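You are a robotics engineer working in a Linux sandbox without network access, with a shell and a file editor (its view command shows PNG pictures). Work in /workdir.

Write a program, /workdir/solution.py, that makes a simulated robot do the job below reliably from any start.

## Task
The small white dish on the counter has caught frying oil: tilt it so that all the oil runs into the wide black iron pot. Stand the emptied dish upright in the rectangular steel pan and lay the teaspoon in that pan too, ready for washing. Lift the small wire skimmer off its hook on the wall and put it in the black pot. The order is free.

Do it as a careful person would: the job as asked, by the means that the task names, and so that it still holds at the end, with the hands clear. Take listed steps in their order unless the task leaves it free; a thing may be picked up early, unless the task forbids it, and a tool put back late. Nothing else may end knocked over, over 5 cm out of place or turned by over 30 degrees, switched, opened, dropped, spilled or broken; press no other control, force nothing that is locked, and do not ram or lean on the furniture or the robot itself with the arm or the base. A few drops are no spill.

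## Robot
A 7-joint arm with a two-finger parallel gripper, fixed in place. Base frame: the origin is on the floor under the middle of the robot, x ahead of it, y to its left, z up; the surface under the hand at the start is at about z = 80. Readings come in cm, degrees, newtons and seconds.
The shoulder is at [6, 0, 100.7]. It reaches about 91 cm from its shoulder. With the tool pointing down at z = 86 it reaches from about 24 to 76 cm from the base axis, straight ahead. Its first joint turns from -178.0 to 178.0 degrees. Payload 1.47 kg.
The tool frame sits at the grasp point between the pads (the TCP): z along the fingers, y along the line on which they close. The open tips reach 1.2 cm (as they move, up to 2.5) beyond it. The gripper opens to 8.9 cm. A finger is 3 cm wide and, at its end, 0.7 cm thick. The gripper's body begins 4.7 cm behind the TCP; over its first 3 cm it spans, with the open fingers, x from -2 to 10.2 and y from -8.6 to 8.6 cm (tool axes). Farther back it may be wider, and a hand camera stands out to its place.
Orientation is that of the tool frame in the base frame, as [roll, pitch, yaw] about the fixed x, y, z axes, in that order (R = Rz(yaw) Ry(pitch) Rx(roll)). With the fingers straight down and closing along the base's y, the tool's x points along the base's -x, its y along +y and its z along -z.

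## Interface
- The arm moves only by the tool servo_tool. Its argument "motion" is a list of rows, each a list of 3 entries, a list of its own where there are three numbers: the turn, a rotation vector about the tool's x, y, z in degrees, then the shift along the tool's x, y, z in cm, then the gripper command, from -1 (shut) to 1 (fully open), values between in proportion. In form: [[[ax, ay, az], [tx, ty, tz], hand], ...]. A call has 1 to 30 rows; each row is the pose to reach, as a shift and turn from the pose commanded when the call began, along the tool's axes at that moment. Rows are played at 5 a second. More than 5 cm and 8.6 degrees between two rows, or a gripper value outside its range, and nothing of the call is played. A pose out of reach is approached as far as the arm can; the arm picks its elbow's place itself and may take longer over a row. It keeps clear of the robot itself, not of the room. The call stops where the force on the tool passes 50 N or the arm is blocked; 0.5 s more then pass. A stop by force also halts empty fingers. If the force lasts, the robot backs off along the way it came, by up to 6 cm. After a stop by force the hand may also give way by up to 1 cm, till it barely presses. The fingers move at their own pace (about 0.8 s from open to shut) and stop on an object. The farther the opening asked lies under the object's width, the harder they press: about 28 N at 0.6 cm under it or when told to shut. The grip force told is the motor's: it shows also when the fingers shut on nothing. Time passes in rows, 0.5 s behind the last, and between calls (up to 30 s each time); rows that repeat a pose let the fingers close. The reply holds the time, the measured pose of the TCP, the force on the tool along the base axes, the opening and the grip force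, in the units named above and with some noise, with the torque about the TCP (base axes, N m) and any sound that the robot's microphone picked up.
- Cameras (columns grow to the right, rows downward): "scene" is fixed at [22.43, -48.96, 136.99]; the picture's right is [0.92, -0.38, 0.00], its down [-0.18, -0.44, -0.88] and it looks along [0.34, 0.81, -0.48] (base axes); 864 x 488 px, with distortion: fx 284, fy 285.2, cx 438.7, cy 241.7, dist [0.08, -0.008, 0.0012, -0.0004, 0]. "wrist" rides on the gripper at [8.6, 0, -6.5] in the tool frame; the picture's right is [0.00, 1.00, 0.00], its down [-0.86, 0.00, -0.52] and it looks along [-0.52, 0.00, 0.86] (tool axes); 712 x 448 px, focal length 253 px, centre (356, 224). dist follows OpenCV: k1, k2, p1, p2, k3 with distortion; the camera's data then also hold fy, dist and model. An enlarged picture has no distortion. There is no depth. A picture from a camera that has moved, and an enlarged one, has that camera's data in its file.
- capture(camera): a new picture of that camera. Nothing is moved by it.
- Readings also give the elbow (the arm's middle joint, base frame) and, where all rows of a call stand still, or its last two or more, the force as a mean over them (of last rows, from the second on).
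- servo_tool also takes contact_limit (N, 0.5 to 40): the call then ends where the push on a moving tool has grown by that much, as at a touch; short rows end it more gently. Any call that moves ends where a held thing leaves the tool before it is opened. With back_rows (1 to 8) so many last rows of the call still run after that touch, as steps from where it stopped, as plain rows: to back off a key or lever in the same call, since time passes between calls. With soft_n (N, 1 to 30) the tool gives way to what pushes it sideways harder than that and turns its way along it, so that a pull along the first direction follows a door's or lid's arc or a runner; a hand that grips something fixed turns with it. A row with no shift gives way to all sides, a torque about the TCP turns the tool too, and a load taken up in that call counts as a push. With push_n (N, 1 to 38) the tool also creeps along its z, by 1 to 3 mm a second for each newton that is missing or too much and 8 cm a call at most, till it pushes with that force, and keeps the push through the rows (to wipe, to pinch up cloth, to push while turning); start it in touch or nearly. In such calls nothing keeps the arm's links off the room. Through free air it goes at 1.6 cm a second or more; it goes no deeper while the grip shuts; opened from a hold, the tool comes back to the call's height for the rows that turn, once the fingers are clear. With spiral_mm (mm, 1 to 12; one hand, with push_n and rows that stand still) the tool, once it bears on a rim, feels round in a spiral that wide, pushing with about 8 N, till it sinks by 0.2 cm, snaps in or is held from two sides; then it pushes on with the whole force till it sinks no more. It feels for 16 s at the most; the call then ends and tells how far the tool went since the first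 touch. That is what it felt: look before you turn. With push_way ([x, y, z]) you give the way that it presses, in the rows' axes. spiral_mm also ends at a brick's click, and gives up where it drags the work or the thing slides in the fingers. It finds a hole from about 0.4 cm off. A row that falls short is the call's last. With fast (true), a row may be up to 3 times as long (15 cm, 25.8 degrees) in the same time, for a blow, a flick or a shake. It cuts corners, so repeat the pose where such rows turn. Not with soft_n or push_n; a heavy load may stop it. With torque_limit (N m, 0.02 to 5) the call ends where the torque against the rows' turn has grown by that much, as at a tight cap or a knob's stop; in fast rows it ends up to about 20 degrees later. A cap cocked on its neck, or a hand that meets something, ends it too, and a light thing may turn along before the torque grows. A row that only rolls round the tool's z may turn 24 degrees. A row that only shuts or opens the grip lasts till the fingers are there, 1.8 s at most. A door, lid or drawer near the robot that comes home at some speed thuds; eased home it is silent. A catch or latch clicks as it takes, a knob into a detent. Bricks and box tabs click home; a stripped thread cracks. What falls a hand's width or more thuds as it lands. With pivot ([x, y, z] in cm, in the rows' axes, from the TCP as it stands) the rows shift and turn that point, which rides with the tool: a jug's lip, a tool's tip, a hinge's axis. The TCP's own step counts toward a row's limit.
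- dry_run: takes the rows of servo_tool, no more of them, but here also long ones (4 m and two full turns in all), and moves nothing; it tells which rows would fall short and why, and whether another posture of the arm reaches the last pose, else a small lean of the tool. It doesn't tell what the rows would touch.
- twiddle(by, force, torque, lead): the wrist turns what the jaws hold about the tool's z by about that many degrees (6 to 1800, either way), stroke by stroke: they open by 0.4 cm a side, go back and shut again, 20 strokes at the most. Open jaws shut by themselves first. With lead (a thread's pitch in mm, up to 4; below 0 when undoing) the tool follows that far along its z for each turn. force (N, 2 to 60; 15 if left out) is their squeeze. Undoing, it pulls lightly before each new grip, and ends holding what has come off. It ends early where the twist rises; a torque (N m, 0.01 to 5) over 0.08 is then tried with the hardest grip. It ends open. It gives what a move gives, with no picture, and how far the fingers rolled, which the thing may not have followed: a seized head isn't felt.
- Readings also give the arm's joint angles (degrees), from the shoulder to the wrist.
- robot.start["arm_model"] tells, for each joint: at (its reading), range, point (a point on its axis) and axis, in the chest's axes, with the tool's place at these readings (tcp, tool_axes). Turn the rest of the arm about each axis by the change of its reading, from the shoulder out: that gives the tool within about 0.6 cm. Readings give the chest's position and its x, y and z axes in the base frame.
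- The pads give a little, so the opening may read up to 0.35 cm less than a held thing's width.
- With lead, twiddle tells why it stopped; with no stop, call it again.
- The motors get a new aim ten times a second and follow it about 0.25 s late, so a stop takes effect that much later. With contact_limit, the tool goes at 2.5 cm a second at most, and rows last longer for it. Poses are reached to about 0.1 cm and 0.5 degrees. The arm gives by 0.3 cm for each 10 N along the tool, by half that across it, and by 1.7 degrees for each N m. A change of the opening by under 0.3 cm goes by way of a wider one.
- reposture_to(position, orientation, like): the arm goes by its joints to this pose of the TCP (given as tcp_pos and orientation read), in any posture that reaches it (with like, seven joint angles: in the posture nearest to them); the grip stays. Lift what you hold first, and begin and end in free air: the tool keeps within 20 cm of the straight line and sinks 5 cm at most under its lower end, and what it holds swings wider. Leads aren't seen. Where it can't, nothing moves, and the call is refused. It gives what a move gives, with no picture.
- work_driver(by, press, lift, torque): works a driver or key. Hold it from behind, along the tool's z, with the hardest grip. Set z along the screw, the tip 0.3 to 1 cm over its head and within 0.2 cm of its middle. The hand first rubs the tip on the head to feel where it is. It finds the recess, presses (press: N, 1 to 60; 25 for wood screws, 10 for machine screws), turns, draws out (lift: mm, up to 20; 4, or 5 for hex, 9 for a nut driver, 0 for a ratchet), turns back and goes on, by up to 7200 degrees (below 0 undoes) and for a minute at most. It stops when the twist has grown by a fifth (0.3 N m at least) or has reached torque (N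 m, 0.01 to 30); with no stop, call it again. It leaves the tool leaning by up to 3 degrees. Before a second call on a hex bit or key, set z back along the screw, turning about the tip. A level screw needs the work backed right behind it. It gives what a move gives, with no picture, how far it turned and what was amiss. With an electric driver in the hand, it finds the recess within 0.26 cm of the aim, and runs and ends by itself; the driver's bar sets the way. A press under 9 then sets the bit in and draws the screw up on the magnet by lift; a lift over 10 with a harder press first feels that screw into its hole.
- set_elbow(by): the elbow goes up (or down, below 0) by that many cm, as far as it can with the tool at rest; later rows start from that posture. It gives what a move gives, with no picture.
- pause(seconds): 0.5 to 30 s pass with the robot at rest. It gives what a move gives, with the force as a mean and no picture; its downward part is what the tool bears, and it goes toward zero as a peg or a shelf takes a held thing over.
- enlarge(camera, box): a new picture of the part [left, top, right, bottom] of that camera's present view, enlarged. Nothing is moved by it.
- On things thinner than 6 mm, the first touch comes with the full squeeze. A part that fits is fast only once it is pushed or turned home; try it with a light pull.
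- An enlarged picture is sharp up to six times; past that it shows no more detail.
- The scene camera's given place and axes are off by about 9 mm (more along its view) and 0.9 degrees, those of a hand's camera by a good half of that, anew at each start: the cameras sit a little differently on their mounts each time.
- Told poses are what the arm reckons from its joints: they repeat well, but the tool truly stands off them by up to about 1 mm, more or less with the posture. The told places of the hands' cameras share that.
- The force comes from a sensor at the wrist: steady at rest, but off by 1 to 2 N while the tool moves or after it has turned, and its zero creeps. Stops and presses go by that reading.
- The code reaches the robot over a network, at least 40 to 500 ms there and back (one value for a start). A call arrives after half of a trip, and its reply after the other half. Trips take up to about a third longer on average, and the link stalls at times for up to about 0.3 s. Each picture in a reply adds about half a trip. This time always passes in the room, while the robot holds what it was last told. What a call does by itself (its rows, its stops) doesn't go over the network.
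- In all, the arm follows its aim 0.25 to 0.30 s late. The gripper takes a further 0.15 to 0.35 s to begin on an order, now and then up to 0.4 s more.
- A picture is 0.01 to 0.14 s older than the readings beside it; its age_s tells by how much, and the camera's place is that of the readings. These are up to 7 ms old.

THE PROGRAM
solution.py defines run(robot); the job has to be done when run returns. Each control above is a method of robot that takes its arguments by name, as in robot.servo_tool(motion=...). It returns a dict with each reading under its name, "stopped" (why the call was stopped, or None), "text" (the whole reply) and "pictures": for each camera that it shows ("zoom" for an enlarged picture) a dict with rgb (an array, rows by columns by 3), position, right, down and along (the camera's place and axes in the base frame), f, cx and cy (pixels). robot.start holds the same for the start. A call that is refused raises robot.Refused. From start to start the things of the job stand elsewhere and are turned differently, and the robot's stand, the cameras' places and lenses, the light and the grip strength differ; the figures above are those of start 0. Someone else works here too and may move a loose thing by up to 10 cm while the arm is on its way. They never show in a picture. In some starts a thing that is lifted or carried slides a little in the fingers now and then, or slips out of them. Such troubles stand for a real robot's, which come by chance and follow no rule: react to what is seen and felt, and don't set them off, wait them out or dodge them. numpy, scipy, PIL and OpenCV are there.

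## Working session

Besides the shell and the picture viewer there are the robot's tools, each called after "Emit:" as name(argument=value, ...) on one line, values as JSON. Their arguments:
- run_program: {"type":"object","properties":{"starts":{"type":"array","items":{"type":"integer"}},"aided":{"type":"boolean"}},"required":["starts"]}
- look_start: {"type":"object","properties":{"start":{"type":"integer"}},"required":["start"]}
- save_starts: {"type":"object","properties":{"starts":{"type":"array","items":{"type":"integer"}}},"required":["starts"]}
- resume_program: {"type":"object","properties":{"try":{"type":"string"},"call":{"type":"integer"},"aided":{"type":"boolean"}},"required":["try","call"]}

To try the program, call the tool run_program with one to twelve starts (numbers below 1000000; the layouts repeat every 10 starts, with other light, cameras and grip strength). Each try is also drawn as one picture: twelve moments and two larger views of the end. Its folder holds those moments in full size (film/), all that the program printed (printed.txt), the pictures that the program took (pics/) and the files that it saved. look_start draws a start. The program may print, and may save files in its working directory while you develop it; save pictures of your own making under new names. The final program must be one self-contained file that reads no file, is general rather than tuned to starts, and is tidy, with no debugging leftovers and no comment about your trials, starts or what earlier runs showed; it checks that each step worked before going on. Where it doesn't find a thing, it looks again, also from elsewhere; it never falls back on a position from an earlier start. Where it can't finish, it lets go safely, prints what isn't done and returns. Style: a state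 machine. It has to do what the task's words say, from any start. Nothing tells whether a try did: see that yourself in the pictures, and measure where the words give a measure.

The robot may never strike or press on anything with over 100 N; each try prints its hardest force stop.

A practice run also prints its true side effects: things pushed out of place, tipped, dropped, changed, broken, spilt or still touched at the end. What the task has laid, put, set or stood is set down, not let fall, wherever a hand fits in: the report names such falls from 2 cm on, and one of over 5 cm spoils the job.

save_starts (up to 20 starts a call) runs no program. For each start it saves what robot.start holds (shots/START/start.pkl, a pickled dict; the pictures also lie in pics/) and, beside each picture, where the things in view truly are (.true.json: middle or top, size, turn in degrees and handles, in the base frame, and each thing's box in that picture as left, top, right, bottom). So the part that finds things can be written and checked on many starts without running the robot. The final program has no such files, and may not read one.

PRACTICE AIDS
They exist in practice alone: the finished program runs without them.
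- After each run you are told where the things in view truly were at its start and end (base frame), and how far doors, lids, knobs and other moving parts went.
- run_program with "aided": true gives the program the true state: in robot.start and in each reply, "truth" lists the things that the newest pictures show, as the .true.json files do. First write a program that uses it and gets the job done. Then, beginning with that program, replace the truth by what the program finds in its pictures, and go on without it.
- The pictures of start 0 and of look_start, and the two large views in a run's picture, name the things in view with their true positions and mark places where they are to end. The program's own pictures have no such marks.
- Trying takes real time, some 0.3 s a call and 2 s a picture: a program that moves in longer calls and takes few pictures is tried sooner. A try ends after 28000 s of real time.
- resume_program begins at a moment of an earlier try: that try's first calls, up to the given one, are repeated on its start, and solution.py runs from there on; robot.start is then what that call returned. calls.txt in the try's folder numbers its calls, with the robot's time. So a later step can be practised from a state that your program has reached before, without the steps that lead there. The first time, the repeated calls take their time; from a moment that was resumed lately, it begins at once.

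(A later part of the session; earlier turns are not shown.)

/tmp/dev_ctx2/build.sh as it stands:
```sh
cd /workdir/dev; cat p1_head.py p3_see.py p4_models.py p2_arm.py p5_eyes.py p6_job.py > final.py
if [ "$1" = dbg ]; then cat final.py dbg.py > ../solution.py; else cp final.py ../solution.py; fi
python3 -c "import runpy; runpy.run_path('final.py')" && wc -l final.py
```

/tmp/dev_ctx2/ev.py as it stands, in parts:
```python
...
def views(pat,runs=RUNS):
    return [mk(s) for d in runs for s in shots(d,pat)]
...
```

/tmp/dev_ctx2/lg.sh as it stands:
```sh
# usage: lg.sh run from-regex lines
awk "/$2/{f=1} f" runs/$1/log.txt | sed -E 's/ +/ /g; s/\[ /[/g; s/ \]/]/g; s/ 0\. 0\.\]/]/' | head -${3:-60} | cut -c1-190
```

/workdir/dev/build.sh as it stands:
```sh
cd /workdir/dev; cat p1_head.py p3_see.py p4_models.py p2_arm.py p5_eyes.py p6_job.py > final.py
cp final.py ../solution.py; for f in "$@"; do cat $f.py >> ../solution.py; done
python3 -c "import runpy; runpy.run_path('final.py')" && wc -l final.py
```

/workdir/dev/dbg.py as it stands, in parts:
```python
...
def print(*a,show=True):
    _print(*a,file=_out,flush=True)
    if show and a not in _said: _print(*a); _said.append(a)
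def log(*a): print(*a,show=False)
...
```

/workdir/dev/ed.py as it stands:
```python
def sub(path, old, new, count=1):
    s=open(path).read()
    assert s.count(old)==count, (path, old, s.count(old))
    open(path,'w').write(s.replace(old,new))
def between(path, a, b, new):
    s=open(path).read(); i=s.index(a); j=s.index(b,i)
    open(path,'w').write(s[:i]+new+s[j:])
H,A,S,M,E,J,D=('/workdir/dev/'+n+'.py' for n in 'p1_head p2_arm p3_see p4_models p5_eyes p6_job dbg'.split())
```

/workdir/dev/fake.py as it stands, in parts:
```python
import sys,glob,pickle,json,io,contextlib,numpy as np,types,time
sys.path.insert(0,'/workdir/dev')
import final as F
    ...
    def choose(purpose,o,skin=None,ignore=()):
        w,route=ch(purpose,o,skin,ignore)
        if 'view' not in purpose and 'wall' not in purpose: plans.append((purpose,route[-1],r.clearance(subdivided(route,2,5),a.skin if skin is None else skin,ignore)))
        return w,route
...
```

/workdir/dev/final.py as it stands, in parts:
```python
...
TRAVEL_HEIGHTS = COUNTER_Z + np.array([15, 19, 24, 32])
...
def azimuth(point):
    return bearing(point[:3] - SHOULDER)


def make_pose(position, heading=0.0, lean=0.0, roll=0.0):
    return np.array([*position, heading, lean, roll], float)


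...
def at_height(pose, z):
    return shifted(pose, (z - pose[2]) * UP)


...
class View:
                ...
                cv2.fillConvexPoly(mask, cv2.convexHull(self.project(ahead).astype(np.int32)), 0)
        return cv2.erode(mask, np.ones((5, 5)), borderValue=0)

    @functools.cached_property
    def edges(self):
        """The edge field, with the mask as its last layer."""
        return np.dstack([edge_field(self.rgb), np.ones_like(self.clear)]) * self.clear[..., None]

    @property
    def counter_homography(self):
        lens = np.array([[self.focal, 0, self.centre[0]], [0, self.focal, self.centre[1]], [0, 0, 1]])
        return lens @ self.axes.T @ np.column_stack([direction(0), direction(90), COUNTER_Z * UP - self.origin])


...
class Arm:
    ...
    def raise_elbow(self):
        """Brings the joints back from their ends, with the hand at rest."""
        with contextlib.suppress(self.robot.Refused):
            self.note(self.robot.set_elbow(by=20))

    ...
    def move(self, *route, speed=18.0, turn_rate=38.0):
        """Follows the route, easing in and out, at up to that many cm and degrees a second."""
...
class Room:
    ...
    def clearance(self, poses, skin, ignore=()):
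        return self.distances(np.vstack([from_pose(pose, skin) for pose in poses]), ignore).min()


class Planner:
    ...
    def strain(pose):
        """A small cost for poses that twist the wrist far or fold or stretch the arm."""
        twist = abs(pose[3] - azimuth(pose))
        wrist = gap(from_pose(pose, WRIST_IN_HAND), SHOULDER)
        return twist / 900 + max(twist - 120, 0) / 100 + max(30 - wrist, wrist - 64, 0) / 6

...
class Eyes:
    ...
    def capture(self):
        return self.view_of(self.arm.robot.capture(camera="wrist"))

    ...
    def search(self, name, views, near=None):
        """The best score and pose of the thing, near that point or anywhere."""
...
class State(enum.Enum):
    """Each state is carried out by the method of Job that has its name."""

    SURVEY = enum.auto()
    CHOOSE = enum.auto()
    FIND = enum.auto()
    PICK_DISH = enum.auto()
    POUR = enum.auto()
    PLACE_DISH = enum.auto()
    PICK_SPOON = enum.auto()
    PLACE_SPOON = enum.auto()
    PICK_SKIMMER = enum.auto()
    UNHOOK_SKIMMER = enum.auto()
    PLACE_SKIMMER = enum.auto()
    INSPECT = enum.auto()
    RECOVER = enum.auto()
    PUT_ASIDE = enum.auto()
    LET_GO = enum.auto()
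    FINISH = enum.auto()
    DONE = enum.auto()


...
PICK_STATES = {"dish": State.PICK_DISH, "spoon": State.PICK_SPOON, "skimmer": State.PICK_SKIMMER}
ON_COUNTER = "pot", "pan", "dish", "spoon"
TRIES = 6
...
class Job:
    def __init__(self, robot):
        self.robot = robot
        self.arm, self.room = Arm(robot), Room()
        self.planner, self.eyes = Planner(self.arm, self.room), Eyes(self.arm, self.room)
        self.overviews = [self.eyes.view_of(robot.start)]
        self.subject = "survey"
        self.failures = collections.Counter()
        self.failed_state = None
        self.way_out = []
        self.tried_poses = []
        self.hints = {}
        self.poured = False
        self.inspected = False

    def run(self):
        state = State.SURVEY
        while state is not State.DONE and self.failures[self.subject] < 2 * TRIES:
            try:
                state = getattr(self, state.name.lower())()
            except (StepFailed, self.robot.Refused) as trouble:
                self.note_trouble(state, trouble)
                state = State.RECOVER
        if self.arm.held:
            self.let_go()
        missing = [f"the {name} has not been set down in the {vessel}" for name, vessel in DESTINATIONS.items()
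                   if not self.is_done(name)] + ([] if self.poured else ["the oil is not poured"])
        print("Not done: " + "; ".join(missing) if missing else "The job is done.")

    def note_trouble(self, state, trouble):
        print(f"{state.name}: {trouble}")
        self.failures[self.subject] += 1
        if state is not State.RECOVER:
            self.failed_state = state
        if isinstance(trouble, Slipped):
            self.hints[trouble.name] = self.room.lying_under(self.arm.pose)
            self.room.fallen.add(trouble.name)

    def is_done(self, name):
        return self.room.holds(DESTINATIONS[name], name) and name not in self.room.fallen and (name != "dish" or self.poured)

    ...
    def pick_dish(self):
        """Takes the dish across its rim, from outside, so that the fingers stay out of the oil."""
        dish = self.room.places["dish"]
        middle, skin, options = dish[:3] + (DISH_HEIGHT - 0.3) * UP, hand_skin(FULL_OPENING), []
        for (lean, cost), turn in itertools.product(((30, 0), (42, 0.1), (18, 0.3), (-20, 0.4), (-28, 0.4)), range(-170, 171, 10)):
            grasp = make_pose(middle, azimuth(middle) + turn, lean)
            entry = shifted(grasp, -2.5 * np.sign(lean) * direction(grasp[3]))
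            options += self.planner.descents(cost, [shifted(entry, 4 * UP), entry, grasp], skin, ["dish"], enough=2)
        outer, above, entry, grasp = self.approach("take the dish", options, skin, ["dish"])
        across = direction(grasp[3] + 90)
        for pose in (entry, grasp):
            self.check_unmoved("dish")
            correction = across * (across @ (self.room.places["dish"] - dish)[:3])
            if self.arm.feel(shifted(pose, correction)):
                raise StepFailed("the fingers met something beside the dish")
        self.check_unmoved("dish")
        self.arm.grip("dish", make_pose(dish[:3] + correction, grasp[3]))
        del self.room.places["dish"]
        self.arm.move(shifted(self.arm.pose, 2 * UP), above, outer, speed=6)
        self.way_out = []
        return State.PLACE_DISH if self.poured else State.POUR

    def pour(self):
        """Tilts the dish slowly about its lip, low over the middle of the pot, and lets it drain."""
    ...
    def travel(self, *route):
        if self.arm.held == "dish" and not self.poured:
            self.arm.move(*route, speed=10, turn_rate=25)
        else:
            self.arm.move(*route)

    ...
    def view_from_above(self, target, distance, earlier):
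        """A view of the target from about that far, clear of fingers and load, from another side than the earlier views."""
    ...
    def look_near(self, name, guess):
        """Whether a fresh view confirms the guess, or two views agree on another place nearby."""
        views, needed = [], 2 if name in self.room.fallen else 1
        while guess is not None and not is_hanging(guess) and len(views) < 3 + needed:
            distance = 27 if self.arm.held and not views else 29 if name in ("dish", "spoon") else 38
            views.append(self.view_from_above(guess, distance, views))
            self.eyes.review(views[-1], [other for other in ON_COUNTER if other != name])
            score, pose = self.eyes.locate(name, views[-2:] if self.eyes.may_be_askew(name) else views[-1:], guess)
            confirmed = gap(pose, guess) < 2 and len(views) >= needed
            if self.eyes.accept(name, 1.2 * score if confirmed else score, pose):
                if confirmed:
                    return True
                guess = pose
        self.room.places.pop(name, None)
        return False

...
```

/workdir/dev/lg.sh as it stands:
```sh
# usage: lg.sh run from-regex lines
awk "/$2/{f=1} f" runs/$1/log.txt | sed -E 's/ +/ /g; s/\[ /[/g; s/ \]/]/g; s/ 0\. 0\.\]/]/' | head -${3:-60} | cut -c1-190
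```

```bash
cd /workdir; for s in 63 64; do echo "--- $s"; bash dev/lg.sh 014_start$s '== PICK_DISH' 200 | grep -v -E "review|check |pic #|get a view|== (CHOOSE|RECOVER)" | head -42; done
```

```text
--- 63
== PICK_DISH # 18 t 43.3 cpu 16 [4. -43. 2. 151. 2. 57. -2.]
 plan take the dish 141 [47. 5.2 82.7 77.2 30. 0.] z 95.0 cpu 0.6
 # 20 servo_tool MOVED pot [60.5 -12.5 84.8] [54.3 -15.3 84.8] 0.0 0 tcp [46.52, 2.69, 95.02] 49.3
 # 21 servo_tool stopped in row 17: the force on the tool [46.45, 2.79, 86.72] 8.87 [-0.3, 1.0, 0.3] []
PICK_DISH: the hand met something on its way to take the dish
== FIND # 22 t 56.5 cpu 17 [38. -18. -45. 138. 21. 54. -96.]
 look_near pot 0.44 ok [54.3 -15.1 80. 0.1] err [-0.04 0.27]
 look_near pot 0.57 ok [54.3 -15.1 80. 0.1] err [0.04 0.3]
 look_near pan 0.59 ok [37.7 24.7 80. -1.1] err [0.07 0.11]
 look_near dish 0.78 ok [47. 5.2 80. 0.1] err [0. 0.16]
== PICK_DISH # 36 t 78.3 cpu 21 [-6. -43. 10. 151. 10. 58. -8.]
 plan take the dish 70 [47. 5.2 82.7 -42.8 30. 0.] z 95.0 cpu 0.2
 grip dish 8.36 [-1.35 0. -2.34 0. -30. -0.]
 # 47 in hand dish [-0.45 0.05 -1.14] tilt 1 at [45.3 6.8 85.5] w 8.36 t 98.0
== POUR # 47 t 98.0 cpu 23 [-47. -29. 69. 155. -1. 22. 67.]
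 # 49 servo_tool stopped in row 15: the held thing left t [43.36, -8.1, 95.69] 0.0 [0.1, 0.4, -0.1] []
 # 49 SLID dish [-0.13 -0.82 -15.85] tilt 0 at [49.5 -13. 81.9] w 0.0 t 102.9
POUR: the dish has slipped out of the fingers
== FIND # 50 t 104.2 cpu 23 [-29. -36. 22. 160. 1. 26. 24.]
 look_near pot 0.60 ok [54.3 -15.1 80. 0.1] err [-0.04 0.26]
 look_near pan 0.59 ok [37.7 24.7 80. -1.1] err [0.08 0.12]
 look_near dish 0.62 ok [49.6 -12.8 80.4 0.1] err [0.05 0.24]
 look_near dish 0.68 ok [49.6 -12.6 80.4 0.1] err [0.11 0.39]
== PICK_DISH # 65 t 126.9 cpu 27 [10. -54. -62. 153. -10. 45. -67.]
 plan take the dish 39 [49.6 -12.6 83.1 -26.1 -20. 0.] z 95.0 cpu 0.2
 grip dish 8.36 [0.92 0. -2.54 0. 20. -0.]
 # 76 in hand dish [0.39 -0.06 -1.05] tilt 0 at [51.8 -13.8 85.9] w 8.36 t 146.7
== POUR # 76 t 146.7 cpu 27 [8. 26. -30. 100. 15. 78. -2.]
 look_near pot 0.49 ok [54.3 -15.4 80. 0.1] err [0.01 0.04]
 plan pour 124 [54.6 -16.5 97.2 -77.6 85. 0.] z 98.7 cpu 0.2
== PLACE_DISH # 89 t 179.6 cpu 30 [-2. 29. -38. 80. 30. 94. 36.]
 look_near pan 0.52 ok [37.6 24.7 80. -0.9] err [0.04 0.12]
 plan set the dish down 248 [32.4 24.8 83.1 50. -20. 0.] z 95.0 cpu 0.2
 # 100 servo_tool stopped in row 8: the force on the tool [32.44, 24.82, 83.1] 8.28 [0.4, 0.1, 0.3] []
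 look_near dish 0.42 ok [32.4 24.8 80.4 50.] err [0.02 0.15]
== FIND # 105 t 208.8 cpu 33 [44. -56. -1. 156. -1. 64. 1.]
 look_near spoon 0.35 ok [28.4 -3.7 80. 19.9] err [0.02 0.18]
 INJECT belief pot [62.58 -19.04 80. 0.14]
== PICK_SPOON # 110 t 217.5 cpu 34 [3. -74. -32. 154. -18. 89. -60.]
 plan take the spoon 72 [29.3 -3.4 83.4 19.9 -20. 0.] z 95.0 cpu 0.3
 # 121 servo_tool stopped in row 5: the force on the tool [29.29, -3.44, 82.88] 3.04 [-0.4, 0.3, 0.8] []
 grip spoon 0.61 [0.05 0.01 -3.26 -0.14 20. 0.05]
--- 64
== PICK_DISH # 18 t 43.1 cpu 16 [5. -40. 14. 149. 5. 57. 15.]
 plan take the dish 149 [47. 10. 82.7 63.7 30. 0.] z 95.0 cpu 0.6
 # 20 servo_tool MOVED pot [60.5 -7.5 84.8] [57.9 -7.2 84.8] 0.0 0 tcp [45.95, 7.79, 94.92] 48.9
 # 21 servo_tool stopped in row 12: the force on the tool [45.96, 7.82, 90.18] 8.88 [-0.9, -1.0, 0.6] []
 # 21 servo_tool MOVED pot [57.9 -7.2 84.8] [52. -6.4 84.8] 0.0 0 tcp [45.96, 7.82, 90.18] 52.0
PICK_DISH: the hand met something on its way to take the dish
== FIND # 22 t 54.3 cpu 17 [35. -24. -33. 147. 21. 40. -76.]
 look_near pot 0.42 ok [52. -6.3 80. 0.] err [0.01 0.11]
 look_near pot 0.60 ok [52. -6.3 80. 0.] err [0.03 0.13]
 look_near pan 0.58 ok [34.9 30.2 80. 39.6] err [0.06 0.]
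 look_near dish 0.77 ok [47. 10. 80. 0.] err [0.02 0.04]
== PICK_DISH # 36 t 75.9 cpu 22 [2. -41. 16. 149. 7. 57. 13.]
 plan take the dish 19 [47. 10. 82.7 -76.2 42. 0.] z 95.0 cpu 0.3
 grip dish 8.44 [-1.81 0. -2.01 -0. -42. 0.]
 # 47 in hand dish [-0.73 0.06 -0.89] tilt 1 at [46.5 12.4 85.6] w 8.44 t 96.4
== POUR # 47 t 96.4 cpu 23 [-72. -40. 102. 129. -1. 54. 106.]
 look_near pot 0.49 ok [52.1 -6.2 80. 0.] err [0.08 0.2]
 plan pour 139 [51.4 -5.3 95.2 -52.7 -63. 0.] z 96.7 cpu 0.2
 # 52 servo_tool stopped in row 10: the held thing left t [48.25, -0.8, 96.69] 0.0 [0.2, 0.1, -0.1] []
 # 52 SLID dish [-8.85 2.4 -11.79] tilt 1 at [50.9 -0.4 82.] w 0.0 t 104.4
POUR: the dish has slipped out of the fingers
== FIND # 53 t 105.9 cpu 25 [-44. -34. 55. 148. -18. 34. 77.]
 look_near pot 0.59 ok [52. -6.3 80. 0.] err [0.04 0.12]
 look_near pan 0.59 ok [34.9 30.2 80. 39.6] err [0.06 0.02]
 look_near dish 0.64 ok [50.9 -0.3 80.4 0.] err [0.02 0.06]
 look_near dish 0.75 ok [50.9 -0.4 80.4 0.] err [0.01 0.01]
== PICK_DISH # 68 t 128.6 cpu 29 [-20. -48. 57. 154. -0. 45. 76.]
 plan take the dish 38 [50.9 -0.4 83.1 99.5 30. 0.] z 95.0 cpu 0.5
 grip dish 8.36 [-1.35 0. -2.34 0. -30. 0.]
 # 79 in hand dish [-0.6 -0.07 -0.93] tilt 2 at [51.4 -2.9 86.] w 8.36 t 150.8
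== POUR # 79 t 150.8 cpu 31 [97. -40. -104. 120. -11. 60. -101.]
 look_near pot 0.47 ok [52. -6.3 80. 0.] err [0.03 0.08]
 plan pour 160 [51.6 -5.2 93.2 -67.8 -75. 0.] z 95.0 cpu 1.0
== PLACE_DISH # 93 t 191.5 cpu 35 [-12. -10. 23. 134. -33. 52. 98.]
 look_near pan 0.58 ok [34.8 30.2 80. 39.7] err [0.05 0.01]
 plan set the dish down 228 [38.9 33.5 83.1 -10. 30. 0.] z 95.0 cpu 0.4
 # 104 servo_tool stopped in row 8: the force on the tool [38.87, 33.53, 83.09] 8.36 [0.2, 0.0, 0.3] []
 look_near dish 0.54 ok [38.8 33.5 80.4 -10.1] err [0.03 -0.07]
== FIND # 109 t 218.7 cpu 39 [11. -17. 47. 124. -2. 63. 72.]
 look_near spoon 0.38 ok [30.4 3.1 80. 190.9] err [0.19 0.17]
 INJECT belief pot [60.27 -10. 80. 0.03]
== PICK_SPOON # 114 t 227.9 cpu 40 [-1. -67. 29. 154. 13. 84. 65.]
```

```bash
cd /workdir/dev; cat > /tmp/e.py <<'E'
import sys; sys.path.insert(0,'/workdir/dev')
from ed import *
sub(J,'''    POUR = enum.auto()
''','''    CARRY_OIL = enum.auto()
    POUR = enum.auto()
''')
sub(J,'''ON_COUNTER =''','''PLACE_STATES = {"dish": State.PLACE_DISH, "spoon": State.PLACE_SPOON, "skimmer": State.PLACE_SKIMMER}
ON_COUNTER =''')
sub(J,'''        self.failed_state = None
''','')
sub(J,'''        if state is not State.RECOVER:
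            self.failed_state = state
''','')
sub(J,'''    def is_done(self, name):''','''    @property
    def holds_oil(self):
        return self.arm.held == "dish" and not self.poured

    def is_done(self, name):''')
sub(J,'''        if self.arm.held == "dish" and not self.poured:
            self.arm.move(*route, speed=10''','''        if self.holds_oil:
            self.arm.move(*route, speed=10''')
sub(J,'''        return State.PLACE_DISH if self.poured else State.POUR

''','''        return State.CARRY_OIL if self.holds_oil else State.PLACE_DISH

    def carry_oil(self):
        """Brings the full dish straight over the pot, low and level."""
        pot, skin, options = self.room.places["pot"], self.arm.skin, []
        for height, turn in itertools.product(TRAVEL_HEIGHTS, range(-165, 166, 15)):
            pose = at_height(make_pose(pot[:3], azimuth(pot) + turn, -self.arm.held_pose[4]), height)
            if self.room.clearance([pose], skin) > 2.5:
                options.append((height / 10 + self.planner.strain(pose) + abs(pose[3] - self.arm.pose[3]) / 300, [pose]))
        self.travel(*self.planner.choose("the pot", options)[0])
        return State.POUR

''')
sub(J,'''        if self.arm.held:
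            self.arm.raise_elbow()
            return self.failed_state if failures < TRIES else State.PUT_ASIDE if failures < TRIES + 2 else State.LET_GO
''','''        if self.arm.held:
            self.arm.raise_elbow()
            if failures < TRIES:
                return State.POUR if self.holds_oil else PLACE_STATES[self.arm.held]
            return State.PUT_ASIDE if failures < TRIES + 2 else State.LET_GO
''')
sub(J,'''            views.append(self.view_from_above(guess, distance, views))
            self.eyes.review''','''            from_here = self.holds_oil and not views
            views.append(self.eyes.capture() if from_here else self.view_from_above(guess, distance, views))
            self.eyes.review''')
E
python3 /tmp/e.py; bash build.sh dbg; cat fake.py | head -70
```

```text
1421 final.py
import sys,glob,pickle,json,io,contextlib,numpy as np,types,time
sys.path.insert(0,'/workdir/dev')
import final as F
from final import *
np.set_printoptions(precision=1,suppress=True,linewidth=200)
def layout(k):
    S=pickle.load(open(f'runs/009_start{20+k}/shots.pkl','rb')); s=[x for x in S if 'PICK_DISH' in x['tag']][0]
    P=dict(s['places']); P['skimmer']=[x for x in S if 'UNHOOK' in x['tag']][0]['places']['skimmer']
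    return pickle.load(open(f'shots/{k}/start.pkl','rb')),s['kitchen'],P
RIM={'pot':circle(14,48)+2*UP,'pan':OUTLINES['pan'].points-2*UP,'dish':BODIES['dish'],'spoon':BODIES['spoon']}
def displaced(K,P,name,rng):
    R=Room(); R.kitchen=K; R.places={k:v for k,v in P.items() if k not in(name,'skimmer')}
    for _ in range(300):
        p=shifted(P[name],rng.uniform(5,10)*direction(rng.uniform(0,360))); p[3]+=rng.uniform(-10,10); pts=from_pose(p,RIM[name]); loc=to_pose(K,pts)
        if (name!='pot' or gap(p,K)>16) and R.distances(pts).min()>.8 and loc[:,0].min()>COUNTER_FRONT and all(R.outside(v,pts).min()>.8 for v in('pot','pan') if v!=name): return p
def trial(k,name,seed):
    start,K,P=layout(k); rng=np.random.default_rng(seed)
    if name:
        p=displaced(K,P,name,rng)
        if p is None: return None
        P[name]=p
    robot=types.SimpleNamespace(start=start,Refused=type('R',(Exception,),{}))
    J=Job(robot); a,e,r=J.arm,J.eyes,J.room; kin=J.planner.kinematics; a.reading=dict(start); r.kitchen=K; r.places.update({k:v for k,v in P.items() if k!='skimmer'}); plans=[]
    def play(poses,**k):
        q=a.joints
        for p in poses:
            q=kin.solve(q,p)
            if q is None: a.reading['stopped']=None; return False
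            a.pose=p; a.reading['joint angles']=q
        return True
    def feel(p,speed=0,force=3):
        if force==2.5: p=shifted(p,(2 if a.held else .6)*UP)
        play(subdivided([a.pose,p],2,5)); return force==2.5
    def home(h): a.pose=home_pose(h); a.reading['joint angles']=kin.solve(np.array([h,-22,0,96,0,106,0.]),a.pose,40)
    def opening(o):
        if a.held: P[a.held]=composed(a.pose,a.held_pose); P[a.held][4:]*=a.held=='skimmer'
        a.held=None; a.opening=o; a.reading['gripper_width']=o or {'dish':8.3,'spoon':.64,'skimmer':.76}[J.subject]
    a.play,a.feel,a.take_home_posture,a.set_opening=play,feel,home,opening
    a.can_follow=lambda r:True; a.wait=lambda s:0; a.raise_elbow=lambda:0
    e.capture=lambda:types.SimpleNamespace(origin=from_pose(a.pose,CAMERA_IN_HAND)); e.review=lambda *a:0; e.misses=lambda *a:False; e.sees_oil=lambda *a:False
    e.locate=lambda n,*a:(1,P[n]); e.search=e.locate; e.search_wall=lambda v:(1,P['skimmer'])
    ch=J.planner.choose
    def choose(purpose,o,skin=None,ignore=()):
        w,route=ch(purpose,o,skin,ignore)
        if 'view' not in purpose and 'wall' not in purpose: plans.append((purpose,route[-1],r.clearance(subdivided(route,2,5),a.skin if skin is None else skin,ignore)))
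        return w,route
    J.planner.choose=choose
    J.survey=lambda:(home(0),State.CHOOSE)[1]; F.TRIES=2
    with contextlib.redirect_stdout(io.StringIO()) as out: J.run()
    return (relative(K,p)[[0,1,3]] if name else ''),list(dict.fromkeys(out.getvalue().strip().split('\n'))),plans
def one(c):
    try: return c,trial(*c)
    except Exception as x:
        import traceback; return c,('',[traceback.format_exc()[-400:],''],[])
if __name__=='__main__':
    import multiprocessing as mp
    C=eval(sys.argv[1]); n=bad=0
    for c,res in mp.Pool(2).imap(one,C):
        if res is None: continue
        n+=1
        if len(res[1])>1 or len(sys.argv)>2: bad+=len(res[1])>1; print(c,res[0],' | '.join(x.replace('there is no clear way to','NO WAY') for x in res[1][:-1][:2]),'->',res[1][-1][:8],flush=True)
        if len(sys.argv)>2:
            for p in res[2]: print('     ',p[0],p[1],'%.1f'%p[2])
    print(n,'cases',bad,'with trouble')
```

```bash
cd /workdir; timeout 550 python3 dev/fake.py "[(k,n,s) for k in range(10) for n,s in (('',0),('pot',1),('pot',2),('dish',1),('dish',2),('pan',1))]" 2>&1 | cut -c1-200
```

```text
(1, 'pan', 1) [-0.2 21.8 82.3] PLACE_DISH: NO WAY set the dish down | PLACE_SPOON: NO WAY set the spoon down -> Not done
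(2, 'pan', 1) [ -3.   23.2 160.2] PLACE_SPOON: NO WAY set the spoon down -> Not done
```

Emit:
run_program(starts=[70,71,72,73,74,75,76,77,78,79], aided=true)

```text
start 70: the program ran to its end; ended at 286 s after 145 calls; force stops 0; side effects: none; picture: runs/015_start70/film.png
truly, at the start (base frame, cm): dip dish middle [47.0, 20.0, 81.5], turned -90.0 degrees; iron pot middle [60.5, 2.5, 84.8], turned 0.0 degrees; steel pan middle [41.8, 39.0, 82.0], turned -25.0 degrees; teaspoon middle [31.8, 12.1, 80.7], turned -10.0 degrees; small skimmer middle [84.1, 25.0, 130.6], turned -90.0 degrees; dial middle [32.0, -6.0, 84.8], turned to 0.0 degrees (shut 0.0, open 355.0); kitchen timer middle [32.0, -6.0, 81.7], turned -90.0 degrees
truly, at the end (base frame, cm): dip dish middle [46.6, 36.9, 81.9], turned 14.0 degrees; iron pot middle [60.5, 2.5, 84.8], turned 0.0 degrees; steel pan middle [41.8, 39.0, 82.0], turned -25.0 degrees; teaspoon middle [38.0, 40.8, 81.1], turned 119.0 degrees; small skimmer middle [60.9, 2.9, 84.8], turned -75.0 degrees; dial middle [32.0, -6.0, 84.8], turned to 0.0 degrees (shut 0.0, open 355.0); kitchen timer middle [32.0, -6.0, 81.7], turned -90.0 degrees
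truly, parts that move: dial turns from 0 (shut) to 355 (open) degrees: 0 at the start, 0 to 0 on the way, 0 at the end; left fryer power button slides from 0 (shut) to 4 (open) mm: -0 at the start, -0 to -0 on the way, -0 at the end
The job is done.

start 71: the program ran to its end; ended at 322 s after 166 calls; force stops 0; side effects: none; picture: runs/015_start71/film.png
truly, at the start (base frame, cm): dip dish middle [35.3, -0.8, 81.5], turned 5.0 degrees; iron pot middle [62.2, -4.7, 84.8], turned 156.0 degrees; steel pan middle [51.8, 31.2, 82.0], turned 90.0 degrees; teaspoon middle [26.0, 21.9, 80.7], turned -70.0 degrees; small skimmer middle [84.1, 15.0, 130.6], turned -90.0 degrees; dial middle [32.0, -16.0, 84.8], turned to 0.0 degrees (shut 0.0, open 355.0)
truly, at the end (base frame, cm): dip dish middle [51.9, 25.7, 81.9], turned -143.0 degrees; iron pot middle [62.2, -4.7, 84.8], turned 156.0 degrees; steel pan middle [51.8, 31.2, 82.0], turned 90.0 degrees; teaspoon middle [51.6, 35.4, 81.1], turned -54.0 degrees; small skimmer middle [63.3, -4.5, 85.0], turned -88.0 degrees; dial middle [32.0, -16.0, 84.8], turned to 0.0 degrees (shut 0.0, open 355.0); kitchen timer middle [32.0, -16.0, 81.7], turned -90.0 degrees
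truly, parts that move: dial turns from 0 (shut) to 355 (open) degrees: 0 at the start, 0 to 0 on the way, 0 at the end; left fryer power button slides from 0 (shut) to 4 (open) mm: -0 at the start, -0 to -0 on the way, -0 at the end; left fryer thermostat turns from 0 (shut) to 270 (open) degrees: 0 at the start, 0 to 0 on the way, 0 at the end
PICK_SPOON: the spoon is not where it was
The job is done.

start 72: the program ran to its end; ended at 398 s after 164 calls; force stops 0; side effects: none; picture: runs/015_start72/film.png
truly, at the start (base frame, cm): dip dish middle [27.2, 7.3, 81.5], turned -126.0 degrees; iron pot middle [60.5, -2.5, 84.8], turned 0.0 degrees; steel pan middle [48.9, 37.6, 82.0], turned -13.0 degrees; teaspoon middle [28.2, 21.7, 80.7], turned 107.0 degrees; small skimmer middle [84.1, 20.0, 130.6], turned -90.0 degrees; dial middle [32.0, -11.0, 84.8], turned to 0.0 degrees (shut 0.0, open 355.0); kitchen timer middle [32.0, -11.0, 81.7], turned -90.0 degrees
truly, at the end (base frame, cm): dip dish middle [43.9, 38.6, 81.9], turned 95.0 degrees; iron pot middle [60.5, -2.5, 84.8], turned 0.0 degrees; steel pan middle [48.9, 37.6, 82.0], turned -13.0 degrees; teaspoon middle [52.2, 36.9, 81.1], turned 124.0 degrees; small skimmer middle [61.3, -2.7, 84.8], turned -90.0 degrees; dial middle [32.0, -11.0, 84.8], turned to 0.0 degrees (shut 0.0, open 355.0); kitchen timer middle [32.0, -11.0, 81.7], turned -90.0 degrees
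truly, parts that move: dial turns from 0 (shut) to 355 (open) degrees: 0 at the start, 0 to 0 on the way, 0 at the end; left fryer power button slides from 0 (shut) to 4 (open) mm: -0 at the start, -0 to -0 on the way, -0 at the end
PICK_SPOON: the spoon is not where it was
The job is done.

start 73: the program ran to its end; ended at 273 s after 145 calls; force stops 0; side effects: none; picture: runs/015_start73/film.png
truly, at the start (base frame, cm): dip dish middle [47.0, 5.0, 81.5], turned -90.0 degrees; iron pot middle [60.5, -12.5, 84.8], turned 0.0 degrees; steel pan middle [37.6, 24.6, 82.0], turned -1.0 degrees; teaspoon middle [28.4, -3.9, 80.7], turned 20.0 degrees; small skimmer middle [84.1, 10.0, 130.6], turned -90.0 degrees; dial middle [32.0, -21.0, 84.8], turned to 0.0 degrees (shut 0.0, open 355.0)
truly, at the end (base frame, cm): dip dish middle [42.8, 24.4, 81.9], turned -102.0 degrees; iron pot middle [60.5, -12.5, 84.8], turned 0.0 degrees; steel pan middle [37.6, 24.6, 82.0], turned -1.0 degrees; teaspoon middle [33.5, 24.7, 81.1], turned 144.0 degrees; small skimmer middle [61.0, -12.7, 84.8], turned -105.0 degrees; dial middle [32.0, -21.0, 84.8], turned to 0.0 degrees (shut 0.0, open 355.0)
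truly, parts that move: dial turns from 0 (shut) to 355 (open) degrees: 0 at the start, 0 to 0 on the way, 0 at the end
The job is done.

start 74: the program ran to its end; ended at 262 s after 145 calls; force stops 0; side effects: none; picture: runs/015_start74/film.png
truly, at the start (base frame, cm): dip dish middle [47.0, 10.0, 81.5], turned -90.0 degrees; iron pot middle [60.5, -7.5, 84.8], turned 0.0 degrees; steel pan middle [34.8, 30.2, 82.0], turned 39.0 degrees; teaspoon middle [30.2, 2.9, 80.7], turned -170.0 degrees; small skimmer middle [84.1, 15.0, 130.6], turned -90.0 degrees; dial middle [32.0, -16.0, 84.8], turned to 0.0 degrees (shut 0.0, open 355.0)
truly, at the end (base frame, cm): dip dish middle [38.7, 33.6, 81.9], turned -74.0 degrees; iron pot middle [60.5, -7.5, 84.8], turned 0.0 degrees; steel pan middle [34.8, 30.2, 82.0], turned 40.0 degrees; teaspoon middle [31.9, 27.9, 81.1], turned -105.0 degrees; small skimmer middle [61.2, -7.3, 84.8], turned -89.0 degrees; dial middle [32.0, -16.0, 84.8], turned to 0.0 degrees (shut 0.0, open 355.0); kitchen timer middle [32.0, -16.0, 81.7], turned -90.0 degrees
truly, parts that move: dial turns from 0 (shut) to 355 (open) degrees: 0 at the start, 0 to 0 on the way, 0 at the end; left fryer power button slides from 0 (shut) to 4 (open) mm: -0 at the start, -0 to -0 on the way, -0 at the end
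The job is done.

start 75: the program ran to its end; ended at 324 s after 164 calls; force stops 0; side effects: none; picture: runs/015_start75/film.png
truly, at the start (base frame, cm): dip dish middle [58.7, 8.4, 81.5], turned 104.0 degrees; iron pot middle [65.5, -12.5, 84.8], turned 0.0 degrees; steel pan middle [49.5, 29.7, 82.0], turned -3.0 degrees; teaspoon middle [33.6, -7.7, 80.7], turned 79.0 degrees; small skimmer middle [89.1, 10.0, 130.6], turned -90.0 degrees
truly, at the end (base frame, cm): dip dish middle [54.6, 29.6, 81.9], turned -156.0 degrees; iron pot middle [65.5, -12.5, 84.8], turned 0.0 degrees; steel pan middle [49.5, 29.7, 82.0], turned -3.0 degrees; teaspoon middle [45.5, 30.1, 81.1], turned -147.0 degrees; small skimmer middle [66.1, -12.7, 84.8], turned -105.0 degrees; dial middle [37.0, -21.0, 84.8], turned to 0.0 degrees (shut 0.0, open 355.0)
truly, parts that move: dial turns from 0 (shut) to 355 (open) degrees: 0 at the start, 0 to 0 on the way, 0 at the end; left fryer power button slides from 0 (shut) to 4 (open) mm: -0 at the start, -0 to -0 on the way, -0 at the end; left fryer thermostat turns from 0 (shut) to 270 (open) degrees: 0 at the start, 0 to 0 on the way, 0 at the end
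PICK_SPOON: the spoon is not where it was
The job is done.

start 76: the program ran to its end; ended at 275 s after 145 calls; force stops 0; side effects: none; picture: runs/015_start76/film.png
truly, at the start (base frame, cm): dip dish middle [40.8, -12.8, 81.5], turned 8.0 degrees; iron pot middle [41.0, -44.5, 84.8], turned -45.0 degrees; steel pan middle [51.9, 3.5, 82.0], turned 145.0 degrees; teaspoon middle [29.5, -19.7, 80.7], turned 176.0 degrees; small skimmer middle [73.6, -45.4, 130.6], turned -135.0 degrees
truly, at the end (base frame, cm): dip dish middle [57.1, -0.1, 81.9], turned 15.0 degrees; iron pot middle [41.0, -44.5, 84.8], turned -45.0 degrees; steel pan middle [51.9, 3.5, 82.0], turned 145.0 degrees; teaspoon middle [49.7, 5.2, 81.1], turned -179.0 degrees; small skimmer middle [41.8, -45.2, 85.0], turned -135.0 degrees; dial middle [14.8, -30.4, 84.8], turned to 0.0 degrees (shut 0.0, open 355.0); kitchen timer middle [14.8, -30.4, 81.7], turned -135.0 degrees
truly, parts that move: dial turns from 0 (shut) to 355 (open) degrees: 0 at the start, 0 to 0 on the way, 0 at the end
The job is done.

start 77: the program ran to its end; ended at 308 s after 145 calls; force stops 0; side effects: none; picture: runs/015_start77/film.png
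truly, at the start (base frame, cm): dip dish middle [52.0, 5.0, 81.5], turned -90.0 degrees; iron pot middle [65.5, -12.5, 84.8], turned 0.0 degrees; steel pan middle [46.7, 23.9, 82.0], turned 0.0 degrees; teaspoon middle [34.2, -1.8, 80.7], turned 179.0 degrees; small skimmer middle [89.1, 10.0, 130.6], turned -90.0 degrees; dial middle [37.0, -21.0, 84.8], turned to 0.0 degrees (shut 0.0, open 355.0)
truly, at the end (base frame, cm): dip dish middle [51.9, 23.8, 81.9], turned -96.0 degrees; iron pot middle [65.5, -12.5, 84.8], turned 0.0 degrees; steel pan middle [46.7, 23.9, 82.0], turned 0.0 degrees; teaspoon middle [42.8, 23.9, 81.1], turned -144.0 degrees; small skimmer middle [66.1, -12.6, 84.9], turned -104.0 degrees; dial middle [37.0, -21.0, 84.8], turned to 0.0 degrees (shut 0.0, open 355.0)
truly, parts that move: dial turns from 0 (shut) to 355 (open) degrees: 0 at the start, 0 to 0 on the way, 0 at the end
The job is done.

start 78: the program ran to its end; ended at 276 s after 145 calls; force stops 0; side effects: none; picture: runs/015_start78/film.png
truly, at the start (base frame, cm): dip dish middle [47.0, 15.0, 81.5], turned -90.0 degrees; iron pot middle [60.5, -2.5, 84.8], turned 0.0 degrees; steel pan middle [35.0, 32.1, 82.0], turned -171.0 degrees; teaspoon middle [31.6, 9.8, 80.7], turned -147.0 degrees; small skimmer middle [84.1, 20.0, 130.6], turned -90.0 degrees; dial middle [32.0, -11.0, 84.8], turned to 0.0 degrees (shut 0.0, open 355.0)
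truly, at the end (base frame, cm): dip dish middle [40.3, 33.0, 81.9], turned -115.0 degrees; iron pot middle [60.5, -2.5, 84.8], turned 0.0 degrees; steel pan middle [35.0, 32.1, 82.0], turned -171.0 degrees; teaspoon middle [31.4, 31.6, 81.1], turned -133.0 degrees; small skimmer middle [61.6, -2.3, 85.0], turned -90.0 degrees; dial middle [32.0, -11.0, 84.8], turned to 0.0 degrees (shut 0.0, open 355.0); kitchen timer middle [32.0, -11.0, 81.7], turned -90.0 degrees
truly, parts that move: dial turns from 0 (shut) to 355 (open) degrees: 0 at the start, 0 to 0 on the way, 0 at the end
The job is done.

start 79: the program ran to its end; ended at 282 s after 145 calls; force stops 0; side effects: none; picture: runs/015_start79/film.png
truly, at the start (base frame, cm): dip dish middle [55.9, 25.4, 81.5], turned -2.0 degrees; iron pot middle [60.5, -7.5, 84.8], turned 0.0 degrees; steel pan middle [35.7, 26.7, 82.0], turned 5.0 degrees; teaspoon middle [36.5, 8.2, 80.7], turned 60.0 degrees; small skimmer middle [84.1, 15.0, 130.6], turned -90.0 degrees; dial middle [32.0, -16.0, 84.8], turned to 0.0 degrees (shut 0.0, open 355.0)
truly, at the end (base frame, cm): dip dish middle [40.9, 27.3, 81.9], turned -129.0 degrees; iron pot middle [60.5, -7.5, 84.8], turned 0.0 degrees; steel pan middle [35.7, 26.7, 82.0], turned 5.0 degrees; teaspoon middle [31.8, 26.5, 81.1], turned 148.0 degrees; small skimmer middle [60.8, -8.0, 84.8], turned -150.0 degrees; dial middle [32.0, -16.0, 84.8], turned to 0.0 degrees (shut 0.0, open 355.0); kitchen timer middle [32.0, -16.0, 81.7], turned -90.0 degrees
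truly, parts that move: dial turns from 0 (shut) to 355 (open) degrees: 0 at the start, 0 to 0 on the way, 0 at the end
The job is done.
```

```bash
cd /workdir; python3 - <<'E'
import glob,re,numpy as np,collections
for f in sorted(glob.glob('runs/0*/log.txt')):
    for l in open(f):
        m=re.search(r'MOVED (pan|dish|timer|skimmer) \[(.*?)\] \[(.*?)\]',l)
        if m and m[1] in('pan','timer'):
            a,b=(np.array(x.split(),float) for x in m.groups()[1:])
            if np.linalg.norm(a-b)>1: print(f[5:17],m[1],a,b)
c=collections.Counter(l.strip() for f in glob.glob('runs/0*/printed.txt') if int(f[5:8])>=8 for l in open(f) if ':' in l and len(l)<110)
for k,v in c.most_common(25): print(v,k)
E
for s in 70 71 72 73 74 75 76 77 78 79; do bash dev/lg.sh 015_start$s '== CARRY_OIL' 9 | grep -E "plan|look_near|check pot" | tr '\n' '|' | sed -E 's/cpu [0-9.]+//g' | cut -c1-250; echo; done
```

```text
009_start20/ pan [41.8 39.  82. ] [47.6 38.4 82. ]
010_start32/ pan [48.9 37.6 82. ] [53.5 39.9 82. ]
43 PUT_ASIDE: there is no clear way to set the skimmer down
18 FIND: the spoon is nowhere to be seen
16 FINISH: row 1 steps farther than a row can; nothing moved
15 PICK_SPOON: the spoon is not where it was
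14 PLACE_SPOON: the spoon has slipped out of the fingers
14 PLACE_SKIMMER: there is no clear way to set the skimmer down
13 PLACE_SKIMMER: the skimmer has slipped out of the fingers
12 PLACE_DISH: the dish has slipped out of the fingers
9 PICK_SKIMMER: there is no clear way to take the skimmer
7 PICK_DISH: the dish is not where it was
6 UNHOOK_SKIMMER: the skimmer has slipped out of the fingers
6 POUR: the dish has slipped out of the fingers
5 FIND: the skimmer is nowhere to be seen
5 FIND: the dish is nowhere to be seen
5 PICK_SPOON: the spoon has slipped out of the fingers
5 PICK_DISH: the fingers met something beside the dish
4 PLACE_SPOON: there is no clear way to set the spoon down
4 Not done: the spoon was not seen in the pan; the skimmer was not seen in the pot
3 POUR: a move was cut short (out of reach)
3 Not done: the skimmer was not seen in the pot
3 PICK_DISH: the hand met something on its way to take the dish
3 PLACE_SKIMMER: the spoon has moved
3 PLACE_SKIMMER: the skimmer met something before it was down
2 PICK_SKIMMER: the fingers shut to 0.0 cm, which is no good hold on the skimmer
2 PICK_DISH: the dish has slipped out of the fingers
 plan the pot 92 [60.4 2.6 95. -87.3 18. 0.] z 104.0 | pic # 32 look_near [60.4 2.6 95. -87.3 18. 0.]| look_near pot 0.48 ok [60.3 2.5 80. 0.] err [-0.2 -0.]| plan pour 100 [60.2 3.7 97.2 -87.4 -87. 0.] z 98.7 | check pot 0.34 share 0.41 [60.4 2.5 80

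 plan the pot 92 [62.2 -4.7 95. 100.2 30. 0.] z 95.0 | pic # 32 look_near [62.2 -4.7 95. 100.2 30. 0.]| look_near pot 0.53 ok [62.1 -4.7 80. 0.1] err [-0.12 0.02]| plan pour 62 [63.1 -6.8 95.2 115.2 -60. 0.] z 96.7 | check pot 0.37 share 0.60 [62.1 -

 plan the pot 92 [60.6 -2.6 95. -92.7 30. 0.] z 95.0 | pic # 32 look_near [60.6 -2.6 95. -92.7 30. 0.]| look_near pot 0.51 ok [60.5 -2.6 80. 0.] err [0.02 -0.15]| plan pour 124 [60.6 -1.5 99.2 -92.8 -75. 0.] z 100.7 | check pot 0.52 share 0.60 [60.5 

 plan the pot 92 [60.6 -12.6 95. -28. 30. 0.] z 95.0 | pic # 32 look_near [60.6 -12.6 95. -28. 30. 0.]| look_near pot 0.43 ok [60.4 -12.6 80. -0.1] err [-0.1 -0.13]| plan pour 128 [60.7 -11.5 99.2 -103.1 -75. 0.] z 100.7 | check pot 0.46 share 0.53 [

 plan the pot 92 [60.7 -7.3 95. -22.6 30. 0.] z 95.0 | pic # 32 look_near [60.7 -7.3 95. -22.6 30. 0.]| look_near pot 0.48 ok [60.7 -7.6 80. 0.1] err [0.15 -0.11]| plan pour 132 [60.8 -6.4 99.2 -97.9 -75. 0.] z 100.7 | check pot 0.50 share 0.60 [60.6

 plan the pot 92 [65.4 -12.5 95. -41.8 42. 0.] z 104.0 | pic # 32 look_near [65.4 -12.5 95. -41.8 42. 0.]| look_near pot 0.48 ok [65.3 -12.5 80. 0.1] err [-0.25 -0.03]| plan pour 110 [65. -13.7 95.2 78.1 -63. 0.] z 96.7 | check pot 0.54 share 0.58 [6

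 plan the pot 92 [40.8 -44.4 95. -66.9 30. 0.] z 95.0 | pic # 32 look_near [40.8 -44.4 95. -66.9 30. 0.]| look_near pot 0.49 ok [40.9 -44.6 80. -45.] err [-0.09 -0.14]| plan pour 125 [41.8 -43.9 99.2 -142. -75. 0.] z 100.7 | check pot 0.44 share 0.53

 plan the pot 92 [65.6 -12.5 95. -41.9 30. 0.] z 99.0 | pic # 32 look_near [65.6 -12.5 95. -41.9 30. 0.]| look_near pot 0.46 ok [65.5 -12.5 80. 0.] err [-0.04 -0.05]| plan pour 133 [65.7 -11.4 97.2 -101.9 -75. 0.] z 98.7 | check pot 0.42 share 0.50 [

 plan the pot 92 [60.7 -2.4 95. -17.5 30. 0.] z 95.0 | pic # 32 look_near [60.7 -2.4 95. -17.5 30. 0.]| look_near pot 0.48 ok [60.6 -2.5 80. 0.1] err [0.08 0.03]| plan pour 126 [60.6 -1.3 99.2 -92.6 -75. 0.] z 100.7 | check pot 0.47 share 0.54 [60.6 

 plan the pot 89 [60.6 -7.5 95. 112.2 -28. 0.] z 104.0 | pic # 33 look_near [60.6 -7.5 95. 112.2 -28. 0.]| look_near pot 0.30 ok [60.7 -7.9 80. 0.] err [0.2 -0.38]| plan pour 71 [59.8 -5.7 95.2 111.8 62. 0.] z 96.7 |
```

```bash
cd /workdir; export OMP_NUM_THREADS=1 OPENBLAS_NUM_THREADS=1; time timeout 570 python3 dev/fake.py "[(k,n,s) for k in range(10) for n,s in (('pot',1),('dish',1),('pan',2),('pan',3))]" 2>&1 | cut -c1-200
```

```text
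(9, 'dish', 1) [ 3.9 16.  -7.1] PICK_DISH: NO WAY take the dish -> Not done
40 cases 1 with trouble
real	5m46.528s
user	11m20.324s
sys	0m1.264s
```

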